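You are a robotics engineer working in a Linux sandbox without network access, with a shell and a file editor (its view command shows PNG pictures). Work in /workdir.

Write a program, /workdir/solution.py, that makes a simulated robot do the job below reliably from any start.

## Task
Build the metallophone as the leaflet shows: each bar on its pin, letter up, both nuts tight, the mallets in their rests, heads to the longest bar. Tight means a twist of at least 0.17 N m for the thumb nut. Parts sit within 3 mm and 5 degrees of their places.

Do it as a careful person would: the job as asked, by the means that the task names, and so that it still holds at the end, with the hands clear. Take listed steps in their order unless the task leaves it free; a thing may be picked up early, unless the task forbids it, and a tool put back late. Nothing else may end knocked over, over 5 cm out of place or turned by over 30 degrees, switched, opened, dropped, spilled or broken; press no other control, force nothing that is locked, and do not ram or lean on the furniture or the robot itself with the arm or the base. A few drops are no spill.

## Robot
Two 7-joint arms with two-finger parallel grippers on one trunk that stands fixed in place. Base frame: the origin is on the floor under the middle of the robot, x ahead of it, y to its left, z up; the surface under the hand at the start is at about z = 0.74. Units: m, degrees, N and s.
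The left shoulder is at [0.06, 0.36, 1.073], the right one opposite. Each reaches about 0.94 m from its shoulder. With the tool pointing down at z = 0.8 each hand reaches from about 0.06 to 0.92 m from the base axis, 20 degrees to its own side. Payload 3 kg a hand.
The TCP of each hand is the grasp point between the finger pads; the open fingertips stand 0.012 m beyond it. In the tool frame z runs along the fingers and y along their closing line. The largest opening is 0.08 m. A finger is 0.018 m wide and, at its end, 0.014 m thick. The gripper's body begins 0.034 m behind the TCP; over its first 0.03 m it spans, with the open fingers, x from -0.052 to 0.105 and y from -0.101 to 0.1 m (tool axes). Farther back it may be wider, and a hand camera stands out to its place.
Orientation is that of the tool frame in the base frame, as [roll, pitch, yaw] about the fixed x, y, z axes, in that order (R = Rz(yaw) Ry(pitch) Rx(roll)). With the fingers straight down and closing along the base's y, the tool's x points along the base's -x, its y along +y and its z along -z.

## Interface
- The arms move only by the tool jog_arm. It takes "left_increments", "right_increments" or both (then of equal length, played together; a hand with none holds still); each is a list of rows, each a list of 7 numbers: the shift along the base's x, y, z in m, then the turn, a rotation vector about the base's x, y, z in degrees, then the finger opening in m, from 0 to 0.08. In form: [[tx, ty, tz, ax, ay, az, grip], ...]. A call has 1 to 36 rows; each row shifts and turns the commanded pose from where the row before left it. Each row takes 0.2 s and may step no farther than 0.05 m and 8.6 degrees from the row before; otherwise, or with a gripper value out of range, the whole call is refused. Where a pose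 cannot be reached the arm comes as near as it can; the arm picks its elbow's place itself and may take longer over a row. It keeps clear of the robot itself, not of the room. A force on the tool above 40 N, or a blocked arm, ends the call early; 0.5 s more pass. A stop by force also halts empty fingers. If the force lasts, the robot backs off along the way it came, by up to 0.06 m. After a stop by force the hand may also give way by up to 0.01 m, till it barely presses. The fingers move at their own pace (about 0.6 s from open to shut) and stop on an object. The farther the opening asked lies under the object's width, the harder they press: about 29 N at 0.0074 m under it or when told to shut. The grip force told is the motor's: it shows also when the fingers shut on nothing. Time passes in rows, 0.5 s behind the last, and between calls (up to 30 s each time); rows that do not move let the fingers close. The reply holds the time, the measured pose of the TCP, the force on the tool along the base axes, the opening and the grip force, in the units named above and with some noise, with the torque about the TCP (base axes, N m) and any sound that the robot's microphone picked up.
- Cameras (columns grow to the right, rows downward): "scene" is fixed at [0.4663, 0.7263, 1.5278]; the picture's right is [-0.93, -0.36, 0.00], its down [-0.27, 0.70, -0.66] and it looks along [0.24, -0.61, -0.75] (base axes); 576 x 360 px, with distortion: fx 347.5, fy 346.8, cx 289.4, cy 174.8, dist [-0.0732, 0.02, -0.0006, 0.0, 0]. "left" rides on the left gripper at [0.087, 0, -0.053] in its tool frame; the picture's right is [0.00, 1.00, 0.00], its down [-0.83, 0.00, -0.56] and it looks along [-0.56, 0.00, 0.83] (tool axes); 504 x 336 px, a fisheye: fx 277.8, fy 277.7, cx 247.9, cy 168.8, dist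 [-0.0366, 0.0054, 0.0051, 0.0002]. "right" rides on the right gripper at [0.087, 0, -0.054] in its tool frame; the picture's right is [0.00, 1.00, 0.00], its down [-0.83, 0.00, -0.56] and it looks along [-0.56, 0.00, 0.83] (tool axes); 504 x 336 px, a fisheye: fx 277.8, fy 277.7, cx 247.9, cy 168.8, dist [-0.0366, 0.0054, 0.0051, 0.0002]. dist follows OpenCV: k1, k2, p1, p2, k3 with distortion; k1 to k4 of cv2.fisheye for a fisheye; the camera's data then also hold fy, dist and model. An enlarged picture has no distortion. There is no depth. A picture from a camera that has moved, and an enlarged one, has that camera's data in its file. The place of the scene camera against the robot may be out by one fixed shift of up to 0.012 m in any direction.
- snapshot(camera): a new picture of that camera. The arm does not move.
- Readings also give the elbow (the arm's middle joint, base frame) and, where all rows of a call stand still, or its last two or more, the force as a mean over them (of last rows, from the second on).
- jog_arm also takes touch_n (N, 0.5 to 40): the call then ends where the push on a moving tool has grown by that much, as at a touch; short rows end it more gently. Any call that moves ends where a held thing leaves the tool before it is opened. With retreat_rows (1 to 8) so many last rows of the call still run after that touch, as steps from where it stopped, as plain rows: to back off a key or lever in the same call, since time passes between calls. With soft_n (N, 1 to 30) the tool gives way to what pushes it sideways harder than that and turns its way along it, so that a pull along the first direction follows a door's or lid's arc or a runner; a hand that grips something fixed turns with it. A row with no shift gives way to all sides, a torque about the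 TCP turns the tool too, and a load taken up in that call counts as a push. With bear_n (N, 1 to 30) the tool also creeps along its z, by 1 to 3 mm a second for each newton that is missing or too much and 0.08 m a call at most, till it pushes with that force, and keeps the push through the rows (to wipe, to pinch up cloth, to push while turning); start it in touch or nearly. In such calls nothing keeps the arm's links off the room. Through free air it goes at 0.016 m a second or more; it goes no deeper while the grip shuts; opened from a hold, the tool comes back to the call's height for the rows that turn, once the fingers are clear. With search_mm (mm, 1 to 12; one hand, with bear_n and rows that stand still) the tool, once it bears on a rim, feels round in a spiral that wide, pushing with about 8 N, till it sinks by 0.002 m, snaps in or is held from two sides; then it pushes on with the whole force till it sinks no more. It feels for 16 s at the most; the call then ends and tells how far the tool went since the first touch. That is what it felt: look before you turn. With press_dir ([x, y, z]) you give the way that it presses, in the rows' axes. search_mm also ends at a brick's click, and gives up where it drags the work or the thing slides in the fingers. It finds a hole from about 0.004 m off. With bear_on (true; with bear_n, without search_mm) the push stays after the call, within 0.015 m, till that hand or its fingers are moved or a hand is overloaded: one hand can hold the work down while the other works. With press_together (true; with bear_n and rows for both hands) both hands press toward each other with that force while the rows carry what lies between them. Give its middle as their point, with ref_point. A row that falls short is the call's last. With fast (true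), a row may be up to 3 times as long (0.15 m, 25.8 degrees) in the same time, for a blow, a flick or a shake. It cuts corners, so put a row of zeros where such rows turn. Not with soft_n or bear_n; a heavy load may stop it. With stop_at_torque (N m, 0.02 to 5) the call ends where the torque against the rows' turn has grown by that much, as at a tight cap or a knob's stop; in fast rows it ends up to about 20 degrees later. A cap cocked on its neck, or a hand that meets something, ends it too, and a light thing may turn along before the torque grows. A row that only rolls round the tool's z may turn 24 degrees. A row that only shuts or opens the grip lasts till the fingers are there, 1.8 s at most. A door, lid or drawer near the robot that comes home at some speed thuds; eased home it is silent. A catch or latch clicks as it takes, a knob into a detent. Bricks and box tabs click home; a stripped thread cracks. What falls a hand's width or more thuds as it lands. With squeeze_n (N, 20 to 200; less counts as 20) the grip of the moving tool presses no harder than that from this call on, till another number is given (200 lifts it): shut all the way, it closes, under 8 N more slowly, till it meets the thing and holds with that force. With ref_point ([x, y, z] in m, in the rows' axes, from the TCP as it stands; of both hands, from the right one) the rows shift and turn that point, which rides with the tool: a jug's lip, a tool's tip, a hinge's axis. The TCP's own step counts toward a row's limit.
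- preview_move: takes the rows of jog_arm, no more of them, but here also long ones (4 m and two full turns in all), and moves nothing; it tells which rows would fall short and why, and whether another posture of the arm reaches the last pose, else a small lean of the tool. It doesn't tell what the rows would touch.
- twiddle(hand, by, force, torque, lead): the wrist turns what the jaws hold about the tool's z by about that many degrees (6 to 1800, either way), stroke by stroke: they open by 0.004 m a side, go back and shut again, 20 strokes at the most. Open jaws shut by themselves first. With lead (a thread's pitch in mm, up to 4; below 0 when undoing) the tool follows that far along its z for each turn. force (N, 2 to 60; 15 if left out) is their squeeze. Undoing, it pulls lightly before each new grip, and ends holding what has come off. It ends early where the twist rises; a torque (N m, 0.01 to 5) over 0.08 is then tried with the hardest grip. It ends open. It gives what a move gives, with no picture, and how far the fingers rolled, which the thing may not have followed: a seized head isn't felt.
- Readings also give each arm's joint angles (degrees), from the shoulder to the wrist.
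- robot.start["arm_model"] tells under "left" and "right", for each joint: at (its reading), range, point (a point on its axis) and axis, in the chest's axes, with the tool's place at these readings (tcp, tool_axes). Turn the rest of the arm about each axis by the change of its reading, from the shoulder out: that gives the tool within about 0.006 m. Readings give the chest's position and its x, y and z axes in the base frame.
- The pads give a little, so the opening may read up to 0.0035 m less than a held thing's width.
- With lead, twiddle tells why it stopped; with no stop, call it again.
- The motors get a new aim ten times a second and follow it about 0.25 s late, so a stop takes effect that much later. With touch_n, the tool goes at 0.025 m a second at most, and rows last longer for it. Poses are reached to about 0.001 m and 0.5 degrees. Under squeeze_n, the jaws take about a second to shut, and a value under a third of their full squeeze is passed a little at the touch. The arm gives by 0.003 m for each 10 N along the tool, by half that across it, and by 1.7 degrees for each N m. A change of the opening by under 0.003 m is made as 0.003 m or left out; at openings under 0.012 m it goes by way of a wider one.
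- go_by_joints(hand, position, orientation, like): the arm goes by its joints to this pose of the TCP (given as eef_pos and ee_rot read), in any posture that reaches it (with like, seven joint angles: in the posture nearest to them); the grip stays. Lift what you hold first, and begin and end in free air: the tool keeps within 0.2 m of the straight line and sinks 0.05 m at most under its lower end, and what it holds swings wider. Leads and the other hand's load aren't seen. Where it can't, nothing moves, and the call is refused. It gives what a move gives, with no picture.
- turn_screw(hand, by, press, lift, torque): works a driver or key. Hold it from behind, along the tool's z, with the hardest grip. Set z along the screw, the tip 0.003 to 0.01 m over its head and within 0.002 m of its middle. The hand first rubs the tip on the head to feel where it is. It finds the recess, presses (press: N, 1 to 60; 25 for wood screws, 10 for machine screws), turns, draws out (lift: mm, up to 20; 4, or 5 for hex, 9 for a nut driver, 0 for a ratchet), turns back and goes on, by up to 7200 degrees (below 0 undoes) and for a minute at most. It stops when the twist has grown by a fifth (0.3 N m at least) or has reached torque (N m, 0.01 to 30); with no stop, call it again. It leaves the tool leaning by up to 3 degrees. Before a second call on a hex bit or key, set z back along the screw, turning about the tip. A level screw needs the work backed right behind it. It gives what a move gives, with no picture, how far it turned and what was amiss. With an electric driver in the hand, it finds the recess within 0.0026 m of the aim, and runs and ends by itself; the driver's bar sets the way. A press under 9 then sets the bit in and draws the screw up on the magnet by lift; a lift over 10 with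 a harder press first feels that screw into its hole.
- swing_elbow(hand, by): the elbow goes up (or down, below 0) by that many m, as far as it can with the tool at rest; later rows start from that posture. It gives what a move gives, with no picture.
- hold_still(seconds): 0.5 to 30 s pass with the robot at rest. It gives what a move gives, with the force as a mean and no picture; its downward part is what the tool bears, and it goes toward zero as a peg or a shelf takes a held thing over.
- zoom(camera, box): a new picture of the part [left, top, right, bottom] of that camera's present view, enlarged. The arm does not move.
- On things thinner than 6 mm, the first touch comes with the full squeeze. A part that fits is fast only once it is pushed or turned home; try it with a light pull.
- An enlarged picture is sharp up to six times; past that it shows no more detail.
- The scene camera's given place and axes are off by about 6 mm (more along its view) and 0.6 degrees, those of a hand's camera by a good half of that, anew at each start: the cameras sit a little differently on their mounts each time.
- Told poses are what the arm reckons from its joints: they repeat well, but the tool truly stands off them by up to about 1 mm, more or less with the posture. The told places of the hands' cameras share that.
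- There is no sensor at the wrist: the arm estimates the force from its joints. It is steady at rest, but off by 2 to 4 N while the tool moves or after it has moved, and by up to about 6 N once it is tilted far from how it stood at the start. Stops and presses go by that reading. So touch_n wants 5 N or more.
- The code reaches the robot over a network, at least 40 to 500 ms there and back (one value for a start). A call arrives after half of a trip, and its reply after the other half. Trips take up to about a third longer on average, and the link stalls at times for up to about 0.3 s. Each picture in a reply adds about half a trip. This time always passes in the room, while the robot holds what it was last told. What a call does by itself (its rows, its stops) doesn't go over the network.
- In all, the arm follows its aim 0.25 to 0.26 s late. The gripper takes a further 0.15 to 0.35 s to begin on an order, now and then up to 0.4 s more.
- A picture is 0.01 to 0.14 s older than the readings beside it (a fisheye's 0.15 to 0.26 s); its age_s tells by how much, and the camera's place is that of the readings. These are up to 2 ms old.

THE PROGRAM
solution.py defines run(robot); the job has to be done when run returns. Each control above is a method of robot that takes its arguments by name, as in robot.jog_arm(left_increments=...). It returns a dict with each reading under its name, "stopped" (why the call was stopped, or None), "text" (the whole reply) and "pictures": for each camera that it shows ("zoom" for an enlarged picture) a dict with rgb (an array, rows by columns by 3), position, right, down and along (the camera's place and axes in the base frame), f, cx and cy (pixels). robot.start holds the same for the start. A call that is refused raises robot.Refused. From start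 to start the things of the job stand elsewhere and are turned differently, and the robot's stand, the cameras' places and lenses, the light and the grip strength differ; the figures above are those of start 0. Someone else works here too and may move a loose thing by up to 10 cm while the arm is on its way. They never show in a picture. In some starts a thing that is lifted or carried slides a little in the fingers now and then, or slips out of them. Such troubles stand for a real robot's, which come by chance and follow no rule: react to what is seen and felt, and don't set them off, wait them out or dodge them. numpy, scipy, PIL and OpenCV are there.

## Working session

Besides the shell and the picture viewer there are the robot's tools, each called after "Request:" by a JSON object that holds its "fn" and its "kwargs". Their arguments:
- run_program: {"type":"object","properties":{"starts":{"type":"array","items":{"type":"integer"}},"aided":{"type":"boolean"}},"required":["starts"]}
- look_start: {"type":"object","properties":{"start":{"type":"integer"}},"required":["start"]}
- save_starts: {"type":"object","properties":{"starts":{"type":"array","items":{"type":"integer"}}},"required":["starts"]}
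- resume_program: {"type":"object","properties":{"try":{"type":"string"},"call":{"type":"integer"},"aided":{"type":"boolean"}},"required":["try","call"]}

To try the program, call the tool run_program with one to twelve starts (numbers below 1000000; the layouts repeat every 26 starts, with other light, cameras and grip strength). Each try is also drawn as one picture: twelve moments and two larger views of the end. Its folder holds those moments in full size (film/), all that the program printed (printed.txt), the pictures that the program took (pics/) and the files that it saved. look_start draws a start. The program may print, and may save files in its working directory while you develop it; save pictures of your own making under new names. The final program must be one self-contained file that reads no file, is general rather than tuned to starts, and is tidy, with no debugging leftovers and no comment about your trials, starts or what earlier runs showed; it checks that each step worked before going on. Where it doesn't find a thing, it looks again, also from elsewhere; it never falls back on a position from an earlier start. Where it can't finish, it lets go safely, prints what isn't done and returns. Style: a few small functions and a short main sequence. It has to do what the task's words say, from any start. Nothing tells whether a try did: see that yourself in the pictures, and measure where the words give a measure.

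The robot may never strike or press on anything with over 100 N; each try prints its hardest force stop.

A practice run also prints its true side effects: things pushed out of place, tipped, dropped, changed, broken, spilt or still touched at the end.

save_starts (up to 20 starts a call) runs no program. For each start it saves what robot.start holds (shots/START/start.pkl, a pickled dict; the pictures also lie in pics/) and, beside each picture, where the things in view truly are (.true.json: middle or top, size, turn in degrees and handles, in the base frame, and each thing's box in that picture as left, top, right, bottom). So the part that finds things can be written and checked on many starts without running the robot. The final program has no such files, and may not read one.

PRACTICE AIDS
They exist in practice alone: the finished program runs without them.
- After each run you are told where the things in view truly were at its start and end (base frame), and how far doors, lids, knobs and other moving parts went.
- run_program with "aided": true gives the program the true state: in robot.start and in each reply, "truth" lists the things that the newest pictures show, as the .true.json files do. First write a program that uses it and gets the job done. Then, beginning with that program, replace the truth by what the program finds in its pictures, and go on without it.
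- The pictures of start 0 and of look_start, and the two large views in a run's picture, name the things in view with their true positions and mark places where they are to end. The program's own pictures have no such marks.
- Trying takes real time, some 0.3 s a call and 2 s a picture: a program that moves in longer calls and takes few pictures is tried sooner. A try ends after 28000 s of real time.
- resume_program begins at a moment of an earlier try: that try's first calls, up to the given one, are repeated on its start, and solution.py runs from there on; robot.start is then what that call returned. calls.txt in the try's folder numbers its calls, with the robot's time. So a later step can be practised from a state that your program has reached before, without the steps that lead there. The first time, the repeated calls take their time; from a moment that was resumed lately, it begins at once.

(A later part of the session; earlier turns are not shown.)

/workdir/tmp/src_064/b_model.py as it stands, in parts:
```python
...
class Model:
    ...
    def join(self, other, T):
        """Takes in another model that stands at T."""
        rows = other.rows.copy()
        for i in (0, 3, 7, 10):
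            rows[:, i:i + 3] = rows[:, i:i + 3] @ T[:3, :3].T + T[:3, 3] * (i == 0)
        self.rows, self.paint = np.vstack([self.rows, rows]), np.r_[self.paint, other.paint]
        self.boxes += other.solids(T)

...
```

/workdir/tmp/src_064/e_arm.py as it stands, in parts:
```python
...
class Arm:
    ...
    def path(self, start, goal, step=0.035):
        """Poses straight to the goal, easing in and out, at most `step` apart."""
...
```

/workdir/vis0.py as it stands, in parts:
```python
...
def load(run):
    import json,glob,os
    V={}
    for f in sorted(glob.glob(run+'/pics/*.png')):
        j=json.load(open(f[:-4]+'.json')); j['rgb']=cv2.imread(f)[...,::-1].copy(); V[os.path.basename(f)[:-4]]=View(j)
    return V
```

```bash
cd /workdir && cat > tmp/seq.py <<'EOF'
import sys, json, glob, os, numpy as np
run, a, b = sys.argv[1], int(sys.argv[2]), int(sys.argv[3])
prev = 0
out = []
for l in open(f'/workdir/runs/{run}/calls.txt'):
    n, t, _, name = l.split()[:4]; n = int(n); t = float(t)
    if a <= n <= b:
        fs = glob.glob(f'/workdir/runs/{run}/pics/{n:03d}_*.json')
        s = ''
        if name == 'snapshot':
            for f in fs:
                j = json.load(open(f)); s += ' %s %s' % (os.path.basename(f)[4:5], np.round(np.array(j['position']) * 1000).astype(int))
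        out.append(f"{n}:{name[:3]}{t - prev:.0f}{s}" + ('\n' if name == 'snapshot' else ''))
    prev = t
print(' '.join(out))
EOF
ls runs/064_start122/pics | wc -l; python3 tmp/seq.py 064_start122 100 200; for s in 119 125 123; do echo == $s;  python3 tmp/seq.py 064_start$s 105 190; done
```

```text
574
100:jog4 101:sna0
 102:zoo0 103:jog2 104:jog2 105:jog2 106:jog1 107:sna0
 108:zoo0 109:jog7 110:jog8 111:jog1 112:sna0
 113:zoo0 114:jog6 115:sna0 l [751 238 894]
 116:zoo0 117:jog3 118:jog2 119:jog1 120:jog2 121:jog1 122:jog2 123:jog2 124:jog6 125:jog2 126:sna0 z [752 238 840]
 127:jog2 128:sna0
 129:jog2 130:sna0
 131:jog9 132:sna0 l [751 219 926]
 133:zoo0 134:jog4 135:jog6 136:jog2 137:jog1 138:sna0 r [ 915 -115  920]
 139:zoo0 140:jog6 141:sna0 r [ 919 -115  878]
 142:zoo0 143:jog4 144:jog2 145:jog1 146:jog2 147:jog2 148:jog3 149:jog2 150:sna0
 151:zoo0 152:jog2 153:jog4 154:jog2 155:jog2 156:jog2 157:jog1 158:sna0 r [ 747 -259 1033]
 159:zoo0 160:jog9 161:jog7 162:jog1 163:sna0
 164:zoo0 165:jog6 166:sna0
 167:zoo0 168:jog4 169:jog2 170:jog1 171:jog1 172:jog2 173:jog2 174:jog3 175:jog1 176:sna0
 177:zoo0 178:jog4 179:sna0
 180:zoo0 181:jog4 182:jog3 183:sna0
 184:zoo0 185:jog2 186:jog2 187:jog2 188:jog1 189:sna0 r [689  10 924]
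 190:zoo0 191:jog6 192:jog1 193:sna0
 194:zoo0 195:jog6 196:sna0 z [700   9 885]
 197:zoo0 198:jog4 199:jog2 200:jog1
== 119
105:jog1 106:jog1 107:sna0
 108:zoo0 109:jog7 110:jog8 111:jog1 112:sna0
 113:zoo0 114:jog6 115:sna0 l [752 237 893]
 116:zoo0 117:jog3 118:jog3 119:jog1 120:jog2 121:jog1 122:jog2 123:jog3 124:jog6 125:jog2 126:sna0 z [753 237 839]
 127:jog2 128:sna0
 129:jog2 130:sna0
 131:jog10 132:sna0 l [752 218 925]
 133:zoo0 134:jog4 135:jog6 136:jog2 137:jog1 138:sna0 r [ 913 -132  920]
 139:zoo0 140:jog6 141:sna0 r [ 914 -131  877]
 142:zoo0 143:jog4 144:jog3 145:jog1 146:jog2 147:jog2 148:jog3 149:jog2 150:sna0
 151:zoo0 152:jog2 153:jog4 154:jog2 155:jog2 156:jog2 157:jog1 158:sna0 r [ 742 -272 1034]
 159:zoo0 160:jog9 161:jog7 162:jog1 163:sna0
 164:zoo0 165:jog6 166:sna0
 167:zoo0 168:jog4 169:jog3 170:jog1 171:jog1 172:jog2 173:jog2 174:jog3 175:jog1 176:sna0
 177:zoo0 178:jog4 179:sna0
 180:zoo0 181:jog4 182:jog3 183:sna0
 184:zoo0 185:jog2 186:jog2 187:jog2 188:jog1 189:sna0 r [690   7 924]
 190:zoo0
== 125
105:sna0
 106:zoo0 107:jog2 108:jog2 109:jog2 110:jog1 111:sna0 l [752 190 933]
 112:zoo0 113:jog7 114:jog7 115:jog1 116:sna0 z [752 189 895]
 117:zoo0 118:jog6 119:sna0 l [752 190 895]
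 120:zoo0 121:jog4 122:jog2 123:jog1 124:jog2 125:jog2 126:jog2 127:jog2 128:jog6 129:jog2 130:sna0 z [752 190 841]
 131:jog2 132:sna0
 133:jog2 134:sna0
 135:jog9 136:sna0 l [752 170 926]
 137:zoo0 138:jog4 139:jog7 140:jog2 141:jog1 142:sna0 r [ 932 -154  908]
 143:zoo0 144:jog6 145:sna0 r [ 933 -154  866]
 146:zoo0 147:jog3 148:jog2 149:jog1 150:jog1 151:jog2 152:jog1 153:jog4 154:jog1 155:sna0
 156:zoo0 157:jog4 158:sna0
 159:zoo0 160:jog4 161:jog1 162:sna0 r [ 748 -301 1034]
 163:zoo0 164:jog4 165:jog3 166:sna0
 167:zoo0 168:jog2 169:jog2 170:jog1 171:jog8 172:jog4 173:sna0
 174:zoo0 175:jog10 176:jog1 177:sna0
 178:zoo0 179:jog6 180:sna0
 181:zoo0 182:jog4 183:jog2 184:jog1 185:jog2 186:jog2 187:jog2 188:jog1 189:sna0 z [733 220 913]
 190:zoo0
== 123
105:jog8 106:jog8 107:jog7 108:jog3 109:sna0
 110:zoo0 111:jog2 112:jog2 113:jog1 114:jog1 115:sna0 l [752 181 896]
 116:zoo0 117:jog7 118:jog8 119:jog1 120:sna0 z [752 181 895]
 121:zoo0 122:jog6 123:sna0
 124:zoo0 125:jog3 126:jog2 127:jog1 128:jog1 129:jog2 130:jog4 131:jog1 132:sna0
 133:zoo0 134:jog3 135:sna0 z [750 181 841]
 136:zoo0 137:jog3 138:jog3 139:sna0
 140:zoo0 141:jog2 142:jog2 143:jog1 144:jog8 145:jog4 146:sna0 r [ 881 -173  928]
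 147:zoo0 148:jog10 149:jog1 150:sna0 r [ 882 -172  886]
 151:zoo0 152:jog6 153:sna0
 154:zoo0 155:jog4 156:jog2 157:jog1 158:jog1 159:jog2 160:jog2 161:jog1 162:sna0
 163:zoo0 164:jog4 165:sna0
 166:zoo0 167:jog4 168:jog2 169:sna0
 170:zoo0 171:jog2 172:jog2 173:jog2 174:jog1 175:sna0 l [623 210 942]
 176:zoo0 177:jog6 178:jog1 179:sna0 l [759 383 890]
 180:zoo0 181:jog6 182:sna0
 183:zoo0 184:jog4 185:jog2 186:jog1 187:jog1 188:jog2 189:jog2 190:jog1
```

```bash
cd /workdir && cat > solution.py <<'EOF'
def run(robot):
    print(robot.start.get("stopped"))
    print("\n".join(l for l in robot.start["text"].split("\n") if not l.startswith(("chest", "left_elbow", "right_elbow")))[:1500])
EOF
python3 - <<'EOF'
import cv2, glob, numpy as np
fs = sorted(glob.glob('/workdir/runs/064_start122/pics/*.png'), key=lambda f: int(f.split('/')[-1].split('_')[0]))
print([f.split('/')[-1] for f in fs if 130 < int(f.split('/')[-1].split('_')[0]) < 200])
EOF
```

```text
['132_left.png', '133_zoom.png', '138_right.png', '139_zoom.png', '141_right.png', '142_zoom.png', '154_right.png', '156_right.png', '158_right.png', '160_right.png', '161_zoom.png', '167_right.png', '168_zoom.png', '170_right.png', '171_zoom.png', '180_right.png', '181_zoom.png', '189_right.png', '190_zoom.png', '195_left.png', '196_zoom.png', '198_left.png', '199_zoom.png']
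```

Request:
{"fn": "resume_program", "kwargs": {"try": "064_start122", "call": 149}}

```text
start 122: the program ran to its end; ended at 364 s after 0 calls; force stops 1, the hardest at 40 N; side effects: mp bar0 is still touched; picture: runs/065_start122/film.png
truly, at the start (base frame, m): metallophone frame middle [0.794, 0.133, 0.784], turned -94.0 degrees; pin rail middle [0.765, 0.488, 0.77], turned 0.0 degrees; keeper strip middle [0.764, -0.224, 0.759], turned -1.0 degrees; red tone bar middle [0.858, -0.115, 0.757], turned -91.0 degrees; orange tone bar middle [0.673, 0.435, 0.757], turned -90.0 degrees; yellow tone bar middle [0.858, 0.377, 0.757], turned -90.0 degrees; green tone bar middle [0.672, -0.17, 0.757], turned -91.0 degrees; teal tone bar middle [0.858, 0.435, 0.757], turned -90.0 degrees; blue tone bar middle [0.673, -0.112, 0.757], turned -91.0 degrees; purple tone bar middle [0.673, 0.377, 0.757], turned -90.0 degrees; white tone bar middle [0.857, -0.173, 0.757], turned -91.0 degrees; mallet middle [0.765, 0.533, 0.758], turned 180.0 degrees; mallet middle [0.763, -0.27, 0.758], turned 179.0 degrees; thumb nut middle [0.608, 0.531, 0.751], turned 180.0 degrees; thumb nut middle [0.587, -0.274, 0.751], turned 113.0 degrees; keeper tray middle [0.764, -0.189, 0.749], turned -91.0 degrees
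truly, at the end (base frame, m): metallophone frame middle [0.68, 0.133, 0.784], turned -90.0 degrees; pin rail middle [0.752, 0.133, 0.79], turned -90.0 degrees; keeper strip middle [0.764, -0.224, 0.759], turned -1.0 degrees; red tone bar middle [0.602, 0.009, 0.788], turned -90.0 degrees; orange tone bar middle [0.673, 0.435, 0.757], turned -90.0 degrees; yellow tone bar middle [0.858, 0.377, 0.757], turned -90.0 degrees; green tone bar middle [0.672, -0.17, 0.757], turned -91.0 degrees; teal tone bar middle [0.858, 0.435, 0.757], turned -90.0 degrees; blue tone bar middle [0.673, -0.112, 0.757], turned -91.0 degrees; purple tone bar middle [0.673, 0.377, 0.757], turned -90.0 degrees; white tone bar middle [0.857, -0.173, 0.757], turned -91.0 degrees; mallet middle [0.765, 0.533, 0.758], turned 180.0 degrees; mallet middle [0.763, -0.27, 0.758], turned 179.0 degrees; thumb nut middle [0.608, 0.531, 0.751], turned 180.0 degrees; thumb nut middle [0.587, -0.274, 0.751], turned 113.0 degrees; keeper tray middle [0.764, -0.189, 0.749], turned -91.0 degrees
None
time_s: 363.8
left_eef_pos: [0.66, 0.5499, 1.02]
left_ee_rot: [-179.9, 0.0, -179.8]
left_contact_force: [1.3, -0.1, 0.2]
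left_torque: [-0.03, 0.1, 0.1]
left_width: 0.0798
left_grip_force: 0.0
left_joint angles: [-4.6, 17.0, -14.2, 104.2, 4.9, 59.4, -20.6]
right_eef_pos: [0.5898, 0.0093, 0.7973]
right_ee_rot: [-179.9, -12.0, -0.1]
right_contact_force: [1.0, 0.7, -0.5]
right_torque: [-0.12, 0.08, 0.1]
right_width: 0.0242
right_grip_force: 41.0
right_joint angles: [4.0, 43.9, 32.2, 107.9, -54.7, 33.6, -106.9]
right joints allow a turn about the tool's z of: [300.0, -110.0]
stops so far: 1, the hardest at 40 N
```

Request:
{"fn": "resume_program", "kwargs": {"try": "064_start122", "call": 122}}

```text
start 122: the program ran to its end; ended at 304 s after 0 calls; force stops 1, the hardest at 40 N; side effects: none; picture: runs/066_start122/film.png
truly, at the start (base frame, m): metallophone frame middle [0.794, 0.133, 0.784], turned -94.0 degrees; pin rail middle [0.765, 0.488, 0.77], turned 0.0 degrees; keeper strip middle [0.764, -0.224, 0.759], turned -1.0 degrees; red tone bar middle [0.858, -0.115, 0.757], turned -91.0 degrees; orange tone bar middle [0.673, 0.435, 0.757], turned -90.0 degrees; yellow tone bar middle [0.858, 0.377, 0.757], turned -90.0 degrees; green tone bar middle [0.672, -0.17, 0.757], turned -91.0 degrees; teal tone bar middle [0.858, 0.435, 0.757], turned -90.0 degrees; blue tone bar middle [0.673, -0.112, 0.757], turned -91.0 degrees; purple tone bar middle [0.673, 0.377, 0.757], turned -90.0 degrees; white tone bar middle [0.857, -0.173, 0.757], turned -91.0 degrees; mallet middle [0.765, 0.533, 0.758], turned 180.0 degrees; mallet middle [0.763, -0.27, 0.758], turned 179.0 degrees; thumb nut middle [0.608, 0.531, 0.751], turned 180.0 degrees; thumb nut middle [0.587, -0.274, 0.751], turned 113.0 degrees; keeper tray middle [0.764, -0.189, 0.749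], turned -91.0 degrees
truly, at the end (base frame, m): metallophone frame middle [0.68, 0.133, 0.784], turned -90.0 degrees; pin rail middle [0.752, 0.133, 0.79], turned -90.0 degrees; keeper strip middle [0.764, -0.224, 0.759], turned -1.0 degrees; red tone bar middle [0.858, -0.124, 0.757], turned -90.0 degrees; orange tone bar middle [0.673, 0.435, 0.757], turned -90.0 degrees; yellow tone bar middle [0.858, 0.377, 0.757], turned -90.0 degrees; green tone bar middle [0.672, -0.17, 0.757], turned -91.0 degrees; teal tone bar middle [0.858, 0.435, 0.757], turned -90.0 degrees; blue tone bar middle [0.673, -0.112, 0.757], turned -91.0 degrees; purple tone bar middle [0.673, 0.377, 0.757], turned -90.0 degrees; white tone bar middle [0.857, -0.173, 0.757], turned -91.0 degrees; mallet middle [0.765, 0.533, 0.758], turned 180.0 degrees; mallet middle [0.763, -0.27, 0.758], turned 179.0 degrees; thumb nut middle [0.608, 0.531, 0.751], turned 180.0 degrees; thumb nut middle [0.587, -0.274, 0.751], turned 113.0 degrees; keeper tray middle [0.764, -0.189, 0.749], turned -91.0 degrees
None
time_s: 303.9
left_eef_pos: [0.66, 0.5498, 1.02]
left_ee_rot: [-179.9, 0.0, -179.9]
left_contact_force: [0.5, -0.2, 0.0]
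left_torque: [0.02, 0.17, 0.01]
left_width: 0.0798
left_grip_force: 0.0
left_joint angles: [-4.6, 17.0, -14.3, 104.2, 4.9, 59.4, -20.6]
right_eef_pos: [0.858, -0.1146, 0.9081]
right_ee_rot: [180.0, -22.0, -0.4]
right_contact_force: [0.3, -3.4, 1.2]
right_torque: [0.21, 0.12, 0.13]
right_width: 0.0
right_grip_force: 31.8
right_joint angles: [1.3, 58.3, 27.2, 63.5, -40.5, 45.2, -142.4]
right joints allow a turn about the tool's z of: [290.0, -70.0]
stops so far: 1, the hardest at 40 N
```

Request:
{"fn": "resume_program", "kwargs": {"try": "064_start119", "call": 122}}

```text
start 119: the program ran to its end; ended at 310 s after 0 calls; force stops 0; side effects: none; picture: runs/067_start119/film.png
truly, at the start (base frame, m): metallophone frame middle [0.757, 0.133, 0.784], turned -85.0 degrees; pin rail middle [0.765, 0.488, 0.77], turned 0.0 degrees; keeper strip middle [0.754, -0.23, 0.759], turned -4.0 degrees; red tone bar middle [0.853, -0.125, 0.757], turned -94.0 degrees; orange tone bar middle [0.673, 0.435, 0.757], turned -90.0 degrees; yellow tone bar middle [0.858, 0.377, 0.757], turned -90.0 degrees; green tone bar middle [0.665, -0.171, 0.757], turned -94.0 degrees; teal tone bar middle [0.858, 0.435, 0.757], turned -90.0 degrees; blue tone bar middle [0.668, -0.114, 0.757], turned -94.0 degrees; purple tone bar middle [0.673, 0.377, 0.757], turned -90.0 degrees; white tone bar middle [0.85, -0.183, 0.757], turned -94.0 degrees; mallet middle [0.765, 0.533, 0.758], turned 180.0 degrees; mallet middle [0.751, -0.276, 0.758], turned 176.0 degrees; thumb nut middle [0.608, 0.531, 0.751], turned 180.0 degrees; thumb nut middle [0.595, -0.263, 0.751], turned 176.0 degrees; keeper tray middle [0.756, -0.195, 0.749], turned -94.0 degrees
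truly, at the end (base frame, m): metallophone frame middle [0.68, 0.132, 0.784], turned -90.0 degrees; pin rail middle [0.753, 0.131, 0.79], turned -90.0 degrees; keeper strip middle [0.754, -0.23, 0.759], turned -4.0 degrees; red tone bar middle [0.853, -0.123, 0.757], turned -95.0 degrees; orange tone bar middle [0.673, 0.435, 0.757], turned -90.0 degrees; yellow tone bar middle [0.858, 0.377, 0.757], turned -90.0 degrees; green tone bar middle [0.665, -0.171, 0.757], turned -94.0 degrees; teal tone bar middle [0.858, 0.435, 0.757], turned -90.0 degrees; blue tone bar middle [0.668, -0.114, 0.757], turned -94.0 degrees; purple tone bar middle [0.673, 0.377, 0.757], turned -90.0 degrees; white tone bar middle [0.85, -0.183, 0.757], turned -94.0 degrees; mallet middle [0.765, 0.533, 0.758], turned 180.0 degrees; mallet middle [0.751, -0.276, 0.758], turned 176.0 degrees; thumb nut middle [0.608, 0.531, 0.751], turned 180.0 degrees; thumb nut middle [0.595, -0.263, 0.751], turned 176.0 degrees; keeper tray middle [0.756, -0.195, 0.749], turned -94.0 degrees
None
time_s: 309.7
left_eef_pos: [0.6595, 0.5498, 1.0198]
left_ee_rot: [-179.9, 0.1, 179.9]
left_contact_force: [0.7, 2.1, -0.5]
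left_torque: [-0.16, -0.03, 0.12]
left_width: 0.08
left_grip_force: 0.1
left_joint angles: [-5.3, 16.9, -13.5, 104.3, 4.7, 59.3, -20.8]
right_eef_pos: [0.8535, -0.1272, 0.8937]
right_ee_rot: [-179.7, -22.0, -4.1]
right_contact_force: [-0.7, -0.1, -1.0]
right_torque: [0.03, -0.1, 0.06]
right_width: 0.0
right_grip_force: 34.1
right_joint angles: [-0.4, 57.9, 27.6, 66.4, -43.1, 43.9, -137.3]
right joints allow a turn about the tool's z of: [290.0, -70.0]
```

Request:
{"fn": "resume_program", "kwargs": {"try": "064_start122", "call": 121}}

```text
start 122: the program ran to its end; ended at 302 s after 0 calls; force stops 1, the hardest at 40 N; side effects: none; picture: runs/068_start122/film.png
truly, at the start (base frame, m): metallophone frame middle [0.794, 0.133, 0.784], turned -94.0 degrees; pin rail middle [0.765, 0.488, 0.77], turned 0.0 degrees; keeper strip middle [0.764, -0.224, 0.759], turned -1.0 degrees; red tone bar middle [0.858, -0.115, 0.757], turned -91.0 degrees; orange tone bar middle [0.673, 0.435, 0.757], turned -90.0 degrees; yellow tone bar middle [0.858, 0.377, 0.757], turned -90.0 degrees; green tone bar middle [0.672, -0.17, 0.757], turned -91.0 degrees; teal tone bar middle [0.858, 0.435, 0.757], turned -90.0 degrees; blue tone bar middle [0.673, -0.112, 0.757], turned -91.0 degrees; purple tone bar middle [0.673, 0.377, 0.757], turned -90.0 degrees; white tone bar middle [0.857, -0.173, 0.757], turned -91.0 degrees; mallet middle [0.765, 0.533, 0.758], turned 180.0 degrees; mallet middle [0.763, -0.27, 0.758], turned 179.0 degrees; thumb nut middle [0.608, 0.531, 0.751], turned 180.0 degrees; thumb nut middle [0.587, -0.274, 0.751], turned 113.0 degrees; keeper tray middle [0.764, -0.189, 0.749], turned -91.0 degrees
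truly, at the end (base frame, m): metallophone frame middle [0.68, 0.133, 0.784], turned -90.0 degrees; pin rail middle [0.752, 0.133, 0.79], turned -90.0 degrees; keeper strip middle [0.764, -0.224, 0.759], turned -1.0 degrees; red tone bar middle [0.858, -0.124, 0.757], turned -90.0 degrees; orange tone bar middle [0.673, 0.435, 0.757], turned -90.0 degrees; yellow tone bar middle [0.858, 0.377, 0.757], turned -90.0 degrees; green tone bar middle [0.672, -0.17, 0.757], turned -91.0 degrees; teal tone bar middle [0.858, 0.435, 0.757], turned -90.0 degrees; blue tone bar middle [0.673, -0.112, 0.757], turned -91.0 degrees; purple tone bar middle [0.673, 0.377, 0.757], turned -90.0 degrees; white tone bar middle [0.857, -0.173, 0.757], turned -91.0 degrees; mallet middle [0.765, 0.533, 0.758], turned 180.0 degrees; mallet middle [0.763, -0.27, 0.758], turned 179.0 degrees; thumb nut middle [0.608, 0.531, 0.751], turned 180.0 degrees; thumb nut middle [0.587, -0.274, 0.751], turned 113.0 degrees; keeper tray middle [0.764, -0.189, 0.749], turned -91.0 degrees
stopped in row 4 (right hand): the held thing left the tool; the commanded pose is now the measured one
time_s: 301.8
left_eef_pos: [0.6598, 0.5499, 1.0201]
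left_ee_rot: [-179.9, 0.0, -179.8]
left_contact_force: [0.4, -0.4, 0.1]
left_torque: [0.05, 0.19, 0.01]
left_width: 0.0798
left_grip_force: 0.0
left_joint angles: [-4.6, 17.0, -14.3, 104.2, 4.9, 59.4, -20.6]
right_eef_pos: [0.8577, -0.1145, 0.8684]
right_ee_rot: [180.0, -22.1, -0.4]
right_contact_force: [1.8, -2.2, -1.6]
right_torque: [0.16, 0.11, 0.03]
right_width: 0.0
right_grip_force: 31.8
right_joint angles: [1.9, 61.8, 25.9, 62.8, -41.9, 42.2, -141.3]
right joints allow a turn about the tool's z of: [290.0, -70.0]
stops so far: 1, the hardest at 40 N
stopped in row 4 (right hand): the held thing left the tool; the commanded pose is now the measured one
```

```bash
cd /workdir && grep -h "left the tool" runs/0[2-4]*/log.txt | wc -l; for f in runs/02[5-9]_*/log.txt runs/03[0-1]_*/log.txt runs/039_*/log.txt runs/04[1-5]_*/log.txt; do awk -v f=$f '/=====/{p=$4" "$5} /left the tool/{print f, p, $1}' $f; done | cut -c6-80; python3 tmp/seq.py 064_start122 30 108
```

```text
37
025_start17/log.txt teal bar 274
031_start16/log.txt keeper strip 432
031_start16/log.txt thumb nut 539
031_start16/log.txt thumb nut 623
031_start23/log.txt  71
031_start23/log.txt thumb nut 545
039_start10/log.txt yellow bar 217
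039_start15/log.txt purple bar 351
039_start17/log.txt red bar 128
039_start17/log.txt teal bar 292
039_start18/log.txt  91
039_start18/log.txt keeper strip 486
039_start19/log.txt pin rail 92
041_start30/log.txt white bar 386
041_start31/log.txt blue bar 324
041_start34/log.txt green bar 252
041_start34/log.txt green bar 271
041_start36/log.txt blue bar 346
044_start12/log.txt red bar 168
044_start2/log.txt thumb nut 1211
044_start22/log.txt blue bar 591
044_start27/log.txt yellow bar 193
044_start27/log.txt thumb nut 536
045_start45/log.txt green bar 239
045_start49/log.txt purple bar 304
045_start49/log.txt thumb nut 463
30:jog1 31:jog4 32:jog1 33:sna0
 34:zoo0 35:jog4 36:jog4 37:jog4 38:jog1 39:sna0
 40:zoo0 41:jog1 42:jog4 43:jog1 44:sna0
 45:zoo0 46:jog1 47:jog5 48:jog1 49:sna0
 50:zoo0 51:jog1 52:jog4 53:jog1 54:sna0
 55:zoo0 56:jog31 57:jog7 58:jog4 59:jog1 60:sna0
 61:zoo0 62:jog8 63:sna0 z [ 692 -251  917]
 64:zoo0 65:jog6 66:jog2 67:jog1 68:jog2 69:jog2 70:jog3 71:jog1 72:jog2 73:jog2 74:jog1 75:sna0
 76:zoo0 77:jog6 78:jog1 79:sna0
 80:zoo0 81:jog8 82:sna0
 83:zoo0 84:jog6 85:jog2 86:jog1 87:jog2 88:jog2 89:jog4 90:sna0
 91:zoo0 92:jog4 93:sna0
 94:zoo0 95:jog3 96:jog8 97:jog8 98:jog8 99:jog7 100:jog4 101:sna0
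 102:zoo0 103:jog2 104:jog2 105:jog2 106:jog1 107:sna0
 108:zoo0
```

Request:
{"fn": "resume_program", "kwargs": {"try": "064_start122", "call": 73}}

```text
start 122: the program ran to its end; ended at 186 s after 0 calls; force stops 1, the hardest at 40 N; side effects: none; picture: runs/069_start122/film.png
truly, at the start (base frame, m): metallophone frame middle [0.794, 0.133, 0.784], turned -94.0 degrees; pin rail middle [0.765, 0.488, 0.77], turned 0.0 degrees; keeper strip middle [0.764, -0.224, 0.759], turned -1.0 degrees; red tone bar middle [0.858, -0.115, 0.757], turned -91.0 degrees; orange tone bar middle [0.673, 0.435, 0.757], turned -90.0 degrees; yellow tone bar middle [0.858, 0.377, 0.757], turned -90.0 degrees; green tone bar middle [0.672, -0.17, 0.757], turned -91.0 degrees; teal tone bar middle [0.858, 0.435, 0.757], turned -90.0 degrees; blue tone bar middle [0.673, -0.112, 0.757], turned -91.0 degrees; purple tone bar middle [0.673, 0.377, 0.757], turned -90.0 degrees; white tone bar middle [0.857, -0.173, 0.757], turned -91.0 degrees; mallet middle [0.765, 0.533, 0.758], turned 180.0 degrees; mallet middle [0.763, -0.27, 0.758], turned 179.0 degrees; thumb nut middle [0.608, 0.531, 0.751], turned 180.0 degrees; thumb nut middle [0.587, -0.274, 0.751], turned 113.0 degrees; keeper tray middle [0.764, -0.189, 0.749], turned -91.0 degrees
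truly, at the end (base frame, m): metallophone frame middle [0.68, 0.133, 0.784], turned -90.0 degrees; pin rail middle [0.765, 0.488, 0.77], turned 0.0 degrees; keeper strip middle [0.764, -0.224, 0.759], turned -1.0 degrees; red tone bar middle [0.858, -0.115, 0.757], turned -91.0 degrees; orange tone bar middle [0.673, 0.435, 0.757], turned -90.0 degrees; yellow tone bar middle [0.858, 0.377, 0.757], turned -90.0 degrees; green tone bar middle [0.672, -0.17, 0.757], turned -91.0 degrees; teal tone bar middle [0.858, 0.435, 0.757], turned -90.0 degrees; blue tone bar middle [0.673, -0.112, 0.757], turned -91.0 degrees; purple tone bar middle [0.673, 0.377, 0.757], turned -90.0 degrees; white tone bar middle [0.857, -0.173, 0.757], turned -91.0 degrees; mallet middle [0.765, 0.533, 0.758], turned 180.0 degrees; mallet middle [0.763, -0.27, 0.758], turned 179.0 degrees; thumb nut middle [0.608, 0.531, 0.751], turned 180.0 degrees; thumb nut middle [0.587, -0.274, 0.751], turned 113.0 degrees; pin rail tray middle [0.765, 0.453, 0.749], turned -90.0 degrees
None
time_s: 185.6
left_eef_pos: [0.6816, 0.132, 0.8693]
left_ee_rot: [-179.8, -0.1, 95.2]
left_contact_force: [1.6, 0.4, -0.7]
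left_torque: [-0.04, 0.2, -0.08]
left_width: 0.08
left_grip_force: 0.0
left_joint angles: [13.6, 34.1, 7.3, 101.0, -5.8, 45.5, -61.1]
right_eef_pos: [0.6602, -0.55, 1.0197]
right_ee_rot: [180.0, -0.3, -179.9]
right_contact_force: [0.1, -2.1, 2.1]
right_torque: [0.19, -0.08, 0.01]
right_width: 0.08
right_grip_force: 0.0
right_joint angles: [-19.4, 16.8, 2.1, 103.9, -0.8, 59.7, -17.1]
left joints allow a turn about the tool's z of: [170.0, -210.0]
stops so far: 1, the hardest at 40 N
```

Request:
{"fn": "resume_program", "kwargs": {"try": "064_start122", "call": 69}}

```text
start 122: the program ran to its end; ended at 178 s after 0 calls; force stops 0; side effects: mp frame is still touched; picture: runs/070_start122/film.png
truly, at the start (base frame, m): metallophone frame middle [0.794, 0.133, 0.784], turned -94.0 degrees; pin rail middle [0.765, 0.488, 0.77], turned 0.0 degrees; keeper strip middle [0.764, -0.224, 0.759], turned -1.0 degrees; red tone bar middle [0.858, -0.115, 0.757], turned -91.0 degrees; orange tone bar middle [0.673, 0.435, 0.757], turned -90.0 degrees; yellow tone bar middle [0.858, 0.377, 0.757], turned -90.0 degrees; green tone bar middle [0.672, -0.17, 0.757], turned -91.0 degrees; teal tone bar middle [0.858, 0.435, 0.757], turned -90.0 degrees; blue tone bar middle [0.673, -0.112, 0.757], turned -91.0 degrees; purple tone bar middle [0.673, 0.377, 0.757], turned -90.0 degrees; white tone bar middle [0.857, -0.173, 0.757], turned -91.0 degrees; mallet middle [0.765, 0.533, 0.758], turned 180.0 degrees; mallet middle [0.763, -0.27, 0.758], turned 179.0 degrees; thumb nut middle [0.608, 0.531, 0.751], turned 180.0 degrees; thumb nut middle [0.587, -0.274, 0.751], turned 113.0 degrees; keeper tray middle [0.764, -0.189, 0.749], turned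 -91.0 degrees
truly, at the end (base frame, m): metallophone frame middle [0.68, 0.133, 0.818], turned -90.0 degrees; pin rail middle [0.765, 0.488, 0.77], turned 0.0 degrees; keeper strip middle [0.764, -0.224, 0.759], turned -1.0 degrees; red tone bar middle [0.858, -0.115, 0.757], turned -91.0 degrees; orange tone bar middle [0.673, 0.435, 0.757], turned -90.0 degrees; yellow tone bar middle [0.858, 0.377, 0.757], turned -90.0 degrees; green tone bar middle [0.672, -0.17, 0.757], turned -91.0 degrees; teal tone bar middle [0.858, 0.435, 0.757], turned -90.0 degrees; blue tone bar middle [0.673, -0.112, 0.757], turned -91.0 degrees; purple tone bar middle [0.673, 0.377, 0.757], turned -90.0 degrees; white tone bar middle [0.857, -0.173, 0.757], turned -91.0 degrees; mallet middle [0.765, 0.533, 0.758], turned 180.0 degrees; mallet middle [0.763, -0.27, 0.758], turned 179.0 degrees; thumb nut middle [0.608, 0.531, 0.751], turned 180.0 degrees; thumb nut middle [0.587, -0.274, 0.751], turned 113.0 degrees; pin rail tray middle [0.765, 0.453, 0.749], turned -90.0 degrees
None
time_s: 178.2
left_eef_pos: [0.6815, 0.1327, 0.8059]
left_ee_rot: [180.0, 0.2, 95.2]
left_contact_force: [2.5, -0.4, -6.8]
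left_torque: [-0.01, 0.44, 0.02]
left_width: 0.0139
left_grip_force: 41.1
left_joint angles: [14.5, 40.6, 6.1, 100.6, -6.1, 39.0, -61.0]
right_eef_pos: [0.6603, -0.55, 1.0196]
right_ee_rot: [180.0, -0.3, -179.9]
right_contact_force: [-0.7, -1.6, 2.5]
right_torque: [0.21, -0.24, 0.03]
right_width: 0.08
right_grip_force: 0.0
right_joint angles: [-19.4, 16.8, 2.1, 103.9, -0.8, 59.7, -17.1]
left joints allow a turn about the tool's z of: [170.0, -210.0]
```

Request:
{"fn": "resume_program", "kwargs": {"try": "064_start122", "call": 70}}

```text
start 122: the program ran to its end; ended at 181 s after 0 calls; force stops 0; side effects: mp frame is still touched; picture: runs/071_start122/film.png
truly, at the start (base frame, m): metallophone frame middle [0.794, 0.133, 0.784], turned -94.0 degrees; pin rail middle [0.765, 0.488, 0.77], turned 0.0 degrees; keeper strip middle [0.764, -0.224, 0.759], turned -1.0 degrees; red tone bar middle [0.858, -0.115, 0.757], turned -91.0 degrees; orange tone bar middle [0.673, 0.435, 0.757], turned -90.0 degrees; yellow tone bar middle [0.858, 0.377, 0.757], turned -90.0 degrees; green tone bar middle [0.672, -0.17, 0.757], turned -91.0 degrees; teal tone bar middle [0.858, 0.435, 0.757], turned -90.0 degrees; blue tone bar middle [0.673, -0.112, 0.757], turned -91.0 degrees; purple tone bar middle [0.673, 0.377, 0.757], turned -90.0 degrees; white tone bar middle [0.857, -0.173, 0.757], turned -91.0 degrees; mallet middle [0.765, 0.533, 0.758], turned 180.0 degrees; mallet middle [0.763, -0.27, 0.758], turned 179.0 degrees; thumb nut middle [0.608, 0.531, 0.751], turned 180.0 degrees; thumb nut middle [0.587, -0.274, 0.751], turned 113.0 degrees; keeper tray middle [0.764, -0.189, 0.749], turned -91.0 degrees
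truly, at the end (base frame, m): metallophone frame middle [0.68, 0.133, 0.786], turned -90.0 degrees; pin rail middle [0.765, 0.488, 0.77], turned 0.0 degrees; keeper strip middle [0.764, -0.224, 0.759], turned -1.0 degrees; red tone bar middle [0.858, -0.115, 0.757], turned -91.0 degrees; orange tone bar middle [0.673, 0.435, 0.757], turned -90.0 degrees; yellow tone bar middle [0.858, 0.377, 0.757], turned -90.0 degrees; green tone bar middle [0.672, -0.17, 0.757], turned -91.0 degrees; teal tone bar middle [0.858, 0.435, 0.757], turned -90.0 degrees; blue tone bar middle [0.673, -0.112, 0.757], turned -91.0 degrees; white tone bar middle [0.857, -0.173, 0.757], turned -91.0 degrees; mallet middle [0.765, 0.533, 0.758], turned 180.0 degrees; mallet middle [0.763, -0.27, 0.758], turned 179.0 degrees; thumb nut middle [0.587, -0.274, 0.751], turned 113.0 degrees; pin rail tray middle [0.765, 0.453, 0.749], turned -90.0 degrees; keeper tray middle [0.764, -0.189, 0.749], turned -91.0 degrees; metallophone leaflet middle [1.086, 0.128, 0.873], turned -92.0 degrees
None
time_s: 181.3
left_eef_pos: [0.6812, 0.133, 0.7739]
left_ee_rot: [180.0, 0.1, 95.2]
left_contact_force: [2.0, -0.1, -7.7]
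left_torque: [0.03, 0.3, 0.02]
left_width: 0.0139
left_grip_force: 41.1
left_joint angles: [14.7, 44.4, 5.8, 99.6, -6.6, 36.3, -60.7]
right_eef_pos: [0.6603, -0.5501, 1.0197]
right_ee_rot: [180.0, -0.3, -179.9]
right_contact_force: [-0.9, -1.4, 2.6]
right_torque: [0.14, -0.26, 0.06]
right_width: 0.08
right_grip_force: 0.0
right_joint angles: [-19.4, 16.8, 2.1, 103.9, -0.8, 59.7, -17.1]
left joints allow a turn about the tool's z of: [170.0, -210.0]
```

Request:
{"fn": "resume_program", "kwargs": {"try": "064_start122", "call": 71}}

```text
start 122: the program ran to its end; ended at 182 s after 0 calls; force stops 1, the hardest at 40 N; side effects: mp frame is still touched; picture: runs/072_start122/film.png
truly, at the start (base frame, m): metallophone frame middle [0.794, 0.133, 0.784], turned -94.0 degrees; pin rail middle [0.765, 0.488, 0.77], turned 0.0 degrees; keeper strip middle [0.764, -0.224, 0.759], turned -1.0 degrees; red tone bar middle [0.858, -0.115, 0.757], turned -91.0 degrees; orange tone bar middle [0.673, 0.435, 0.757], turned -90.0 degrees; yellow tone bar middle [0.858, 0.377, 0.757], turned -90.0 degrees; green tone bar middle [0.672, -0.17, 0.757], turned -91.0 degrees; teal tone bar middle [0.858, 0.435, 0.757], turned -90.0 degrees; blue tone bar middle [0.673, -0.112, 0.757], turned -91.0 degrees; purple tone bar middle [0.673, 0.377, 0.757], turned -90.0 degrees; white tone bar middle [0.857, -0.173, 0.757], turned -91.0 degrees; mallet middle [0.765, 0.533, 0.758], turned 180.0 degrees; mallet middle [0.763, -0.27, 0.758], turned 179.0 degrees; thumb nut middle [0.608, 0.531, 0.751], turned 180.0 degrees; thumb nut middle [0.587, -0.274, 0.751], turned 113.0 degrees; keeper tray middle [0.764, -0.189, 0.749], turned -91.0 degrees
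truly, at the end (base frame, m): metallophone frame middle [0.68, 0.133, 0.784], turned -90.0 degrees; pin rail middle [0.765, 0.488, 0.77], turned 0.0 degrees; keeper strip middle [0.764, -0.224, 0.759], turned -1.0 degrees; red tone bar middle [0.858, -0.115, 0.757], turned -91.0 degrees; orange tone bar middle [0.673, 0.435, 0.757], turned -90.0 degrees; yellow tone bar middle [0.858, 0.377, 0.757], turned -90.0 degrees; green tone bar middle [0.672, -0.17, 0.757], turned -91.0 degrees; teal tone bar middle [0.858, 0.435, 0.757], turned -90.0 degrees; blue tone bar middle [0.673, -0.112, 0.757], turned -91.0 degrees; white tone bar middle [0.857, -0.173, 0.757], turned -91.0 degrees; mallet middle [0.765, 0.533, 0.758], turned 180.0 degrees; mallet middle [0.763, -0.27, 0.758], turned 179.0 degrees; thumb nut middle [0.587, -0.274, 0.751], turned 113.0 degrees; pin rail tray middle [0.765, 0.453, 0.749], turned -90.0 degrees; keeper tray middle [0.764, -0.189, 0.749], turned -91.0 degrees; metallophone leaflet middle [1.086, 0.128, 0.873], turned -92.0 degrees
stopped in row 1 (left hand): the force on the tool passed its limit at 40 N (the readings are from after the stop); the commanded pose is now the measured one
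time_s: 182.2
left_eef_pos: [0.6817, 0.132, 0.7731]
left_ee_rot: [179.9, 0.2, 95.1]
left_contact_force: [-0.1, -0.6, 0.5]
left_mean force: [0.26, -0.05, -5.1]
left_torque: [0.03, 0.18, 0.07]
left_width: 0.0141
left_grip_force: 0.7
left_joint angles: [14.7, 44.6, 5.8, 99.3, -6.7, 36.2, -60.7]
right_eef_pos: [0.6602, -0.5502, 1.0197]
right_ee_rot: [-180.0, -0.3, -180.0]
right_contact_force: [-0.7, -1.3, 2.1]
right_mean force: [-0.8, -1.49, 2.7]
right_torque: [0.1, -0.27, -0.01]
right_width: 0.08
right_grip_force: 0.0
right_joint angles: [-19.4, 16.8, 2.1, 103.9, -0.8, 59.7, -17.1]
left joints allow a turn about the tool's z of: [170.0, -210.0]
stops so far: 1, the hardest at 40 N
stopped in row 1 (left hand): the force on the tool passed its limit at 40 N (the readings are from after the stop); the commanded pose is now the measured one
```

```bash
cd /workdir && cat > tmp/pl.py <<'EOF'
import sys, glob, json, numpy as np
run, a, b = sys.argv[1], int(sys.argv[2]), int(sys.argv[3])
fs = sorted(glob.glob(f'/workdir/runs/{run}/pics/*.json'), key=lambda f: int(f.split('/')[-1].split('_')[0]))
print('; '.join('%s %s' % (f.split('/')[-1][:-5], np.round(np.array(json.load(open(f))['position']) * 1000, 1)) for f in fs if a <= int(f.split('/')[-1].split('_')[0]) <= b and 'zoom' in f))
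EOF
python3 tmp/pl.py 064_start126 270 420
```

```text
277_zoom [791.9  57.2 905.4]; 281_zoom [785.9  58.7 891.1]; 285_zoom [791.8  59.  878.8]; 288_zoom [791.2  59.1 901.3]; 291_zoom [785.8  56.9 891.3]; 295_zoom [793.7  57.6 877.8]; 298_zoom [794.3  57.8 901.6]; 302_zoom [785.8  57.6 890.8]; 306_zoom [792.   57.6 877.1]; 309_zoom [792.3  57.5 900.5]; 312_zoom [787.1  57.1 890.6]; 316_zoom [794.3  56.6 876. ]; 335_zoom [736.2 417.3 922.3]; 340_zoom [933.9 385.2 886. ]; 343_zoom [932.9 384.5 844.5]; 352_zoom [797.   58.3 886.4]; 355_zoom [793.5  57.8 870.6]; 360_zoom [793.2  57.8 858.6]; 366_zoom [805.   56.5 940.5]; 371_zoom [ 746.2 -174.9  888.2]; 374_zoom [ 746.7 -174.   846.9]; 384_zoom [806.4  19.  887. ]; 387_zoom [806.6  19.6 873.8]; 391_zoom [807.2  19.7 861.5]; 397_zoom [805.9  20.  942.4]; 403_zoom [758.6 326.6 888.4]; 406_zoom [759.8 327.  845.6]; 415_zoom [808.2 -18.5 886.8]; 418_zoom [809.7 -17.9 872.9]
```

```bash
cd /workdir && python3 tmp/pl.py 064_start126 245 278; python3 - <<'EOF'
import cv2, numpy as np, glob
ims=[]
for n in (260,263,266,270,274,277,281,285,288,291,295,298,302,306,312,316,352,355,360):
    f=glob.glob(f'/workdir/runs/064_start126/pics/{n}_zoom.png')
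    if not f: continue
    im=cv2.resize(cv2.imread(f[0]),(320,320)); cv2.putText(im,str(n),(5,20),0,0.7,(255,255,255),2); ims.append(im)
ims=ims[:16]+[np.zeros_like(ims[0])]*(16-len(ims[:16]))
cv2.imwrite('/workdir/tmp/a.png',np.vstack([np.hstack(ims[i:i+4]) for i in range(0,16,4)]))
EOF
```

```text
245_zoom [789.   95.7 903.7]; 248_zoom [790.1  96.9 891.7]; 253_zoom [790.5  96.6 879.1]; 259_zoom [776.9 -13.6 943.2]; 265_zoom [931.8 384.9 906.1]; 268_zoom [932.1 385.3 863.7]; 277_zoom [791.9  57.2 905.4]
```

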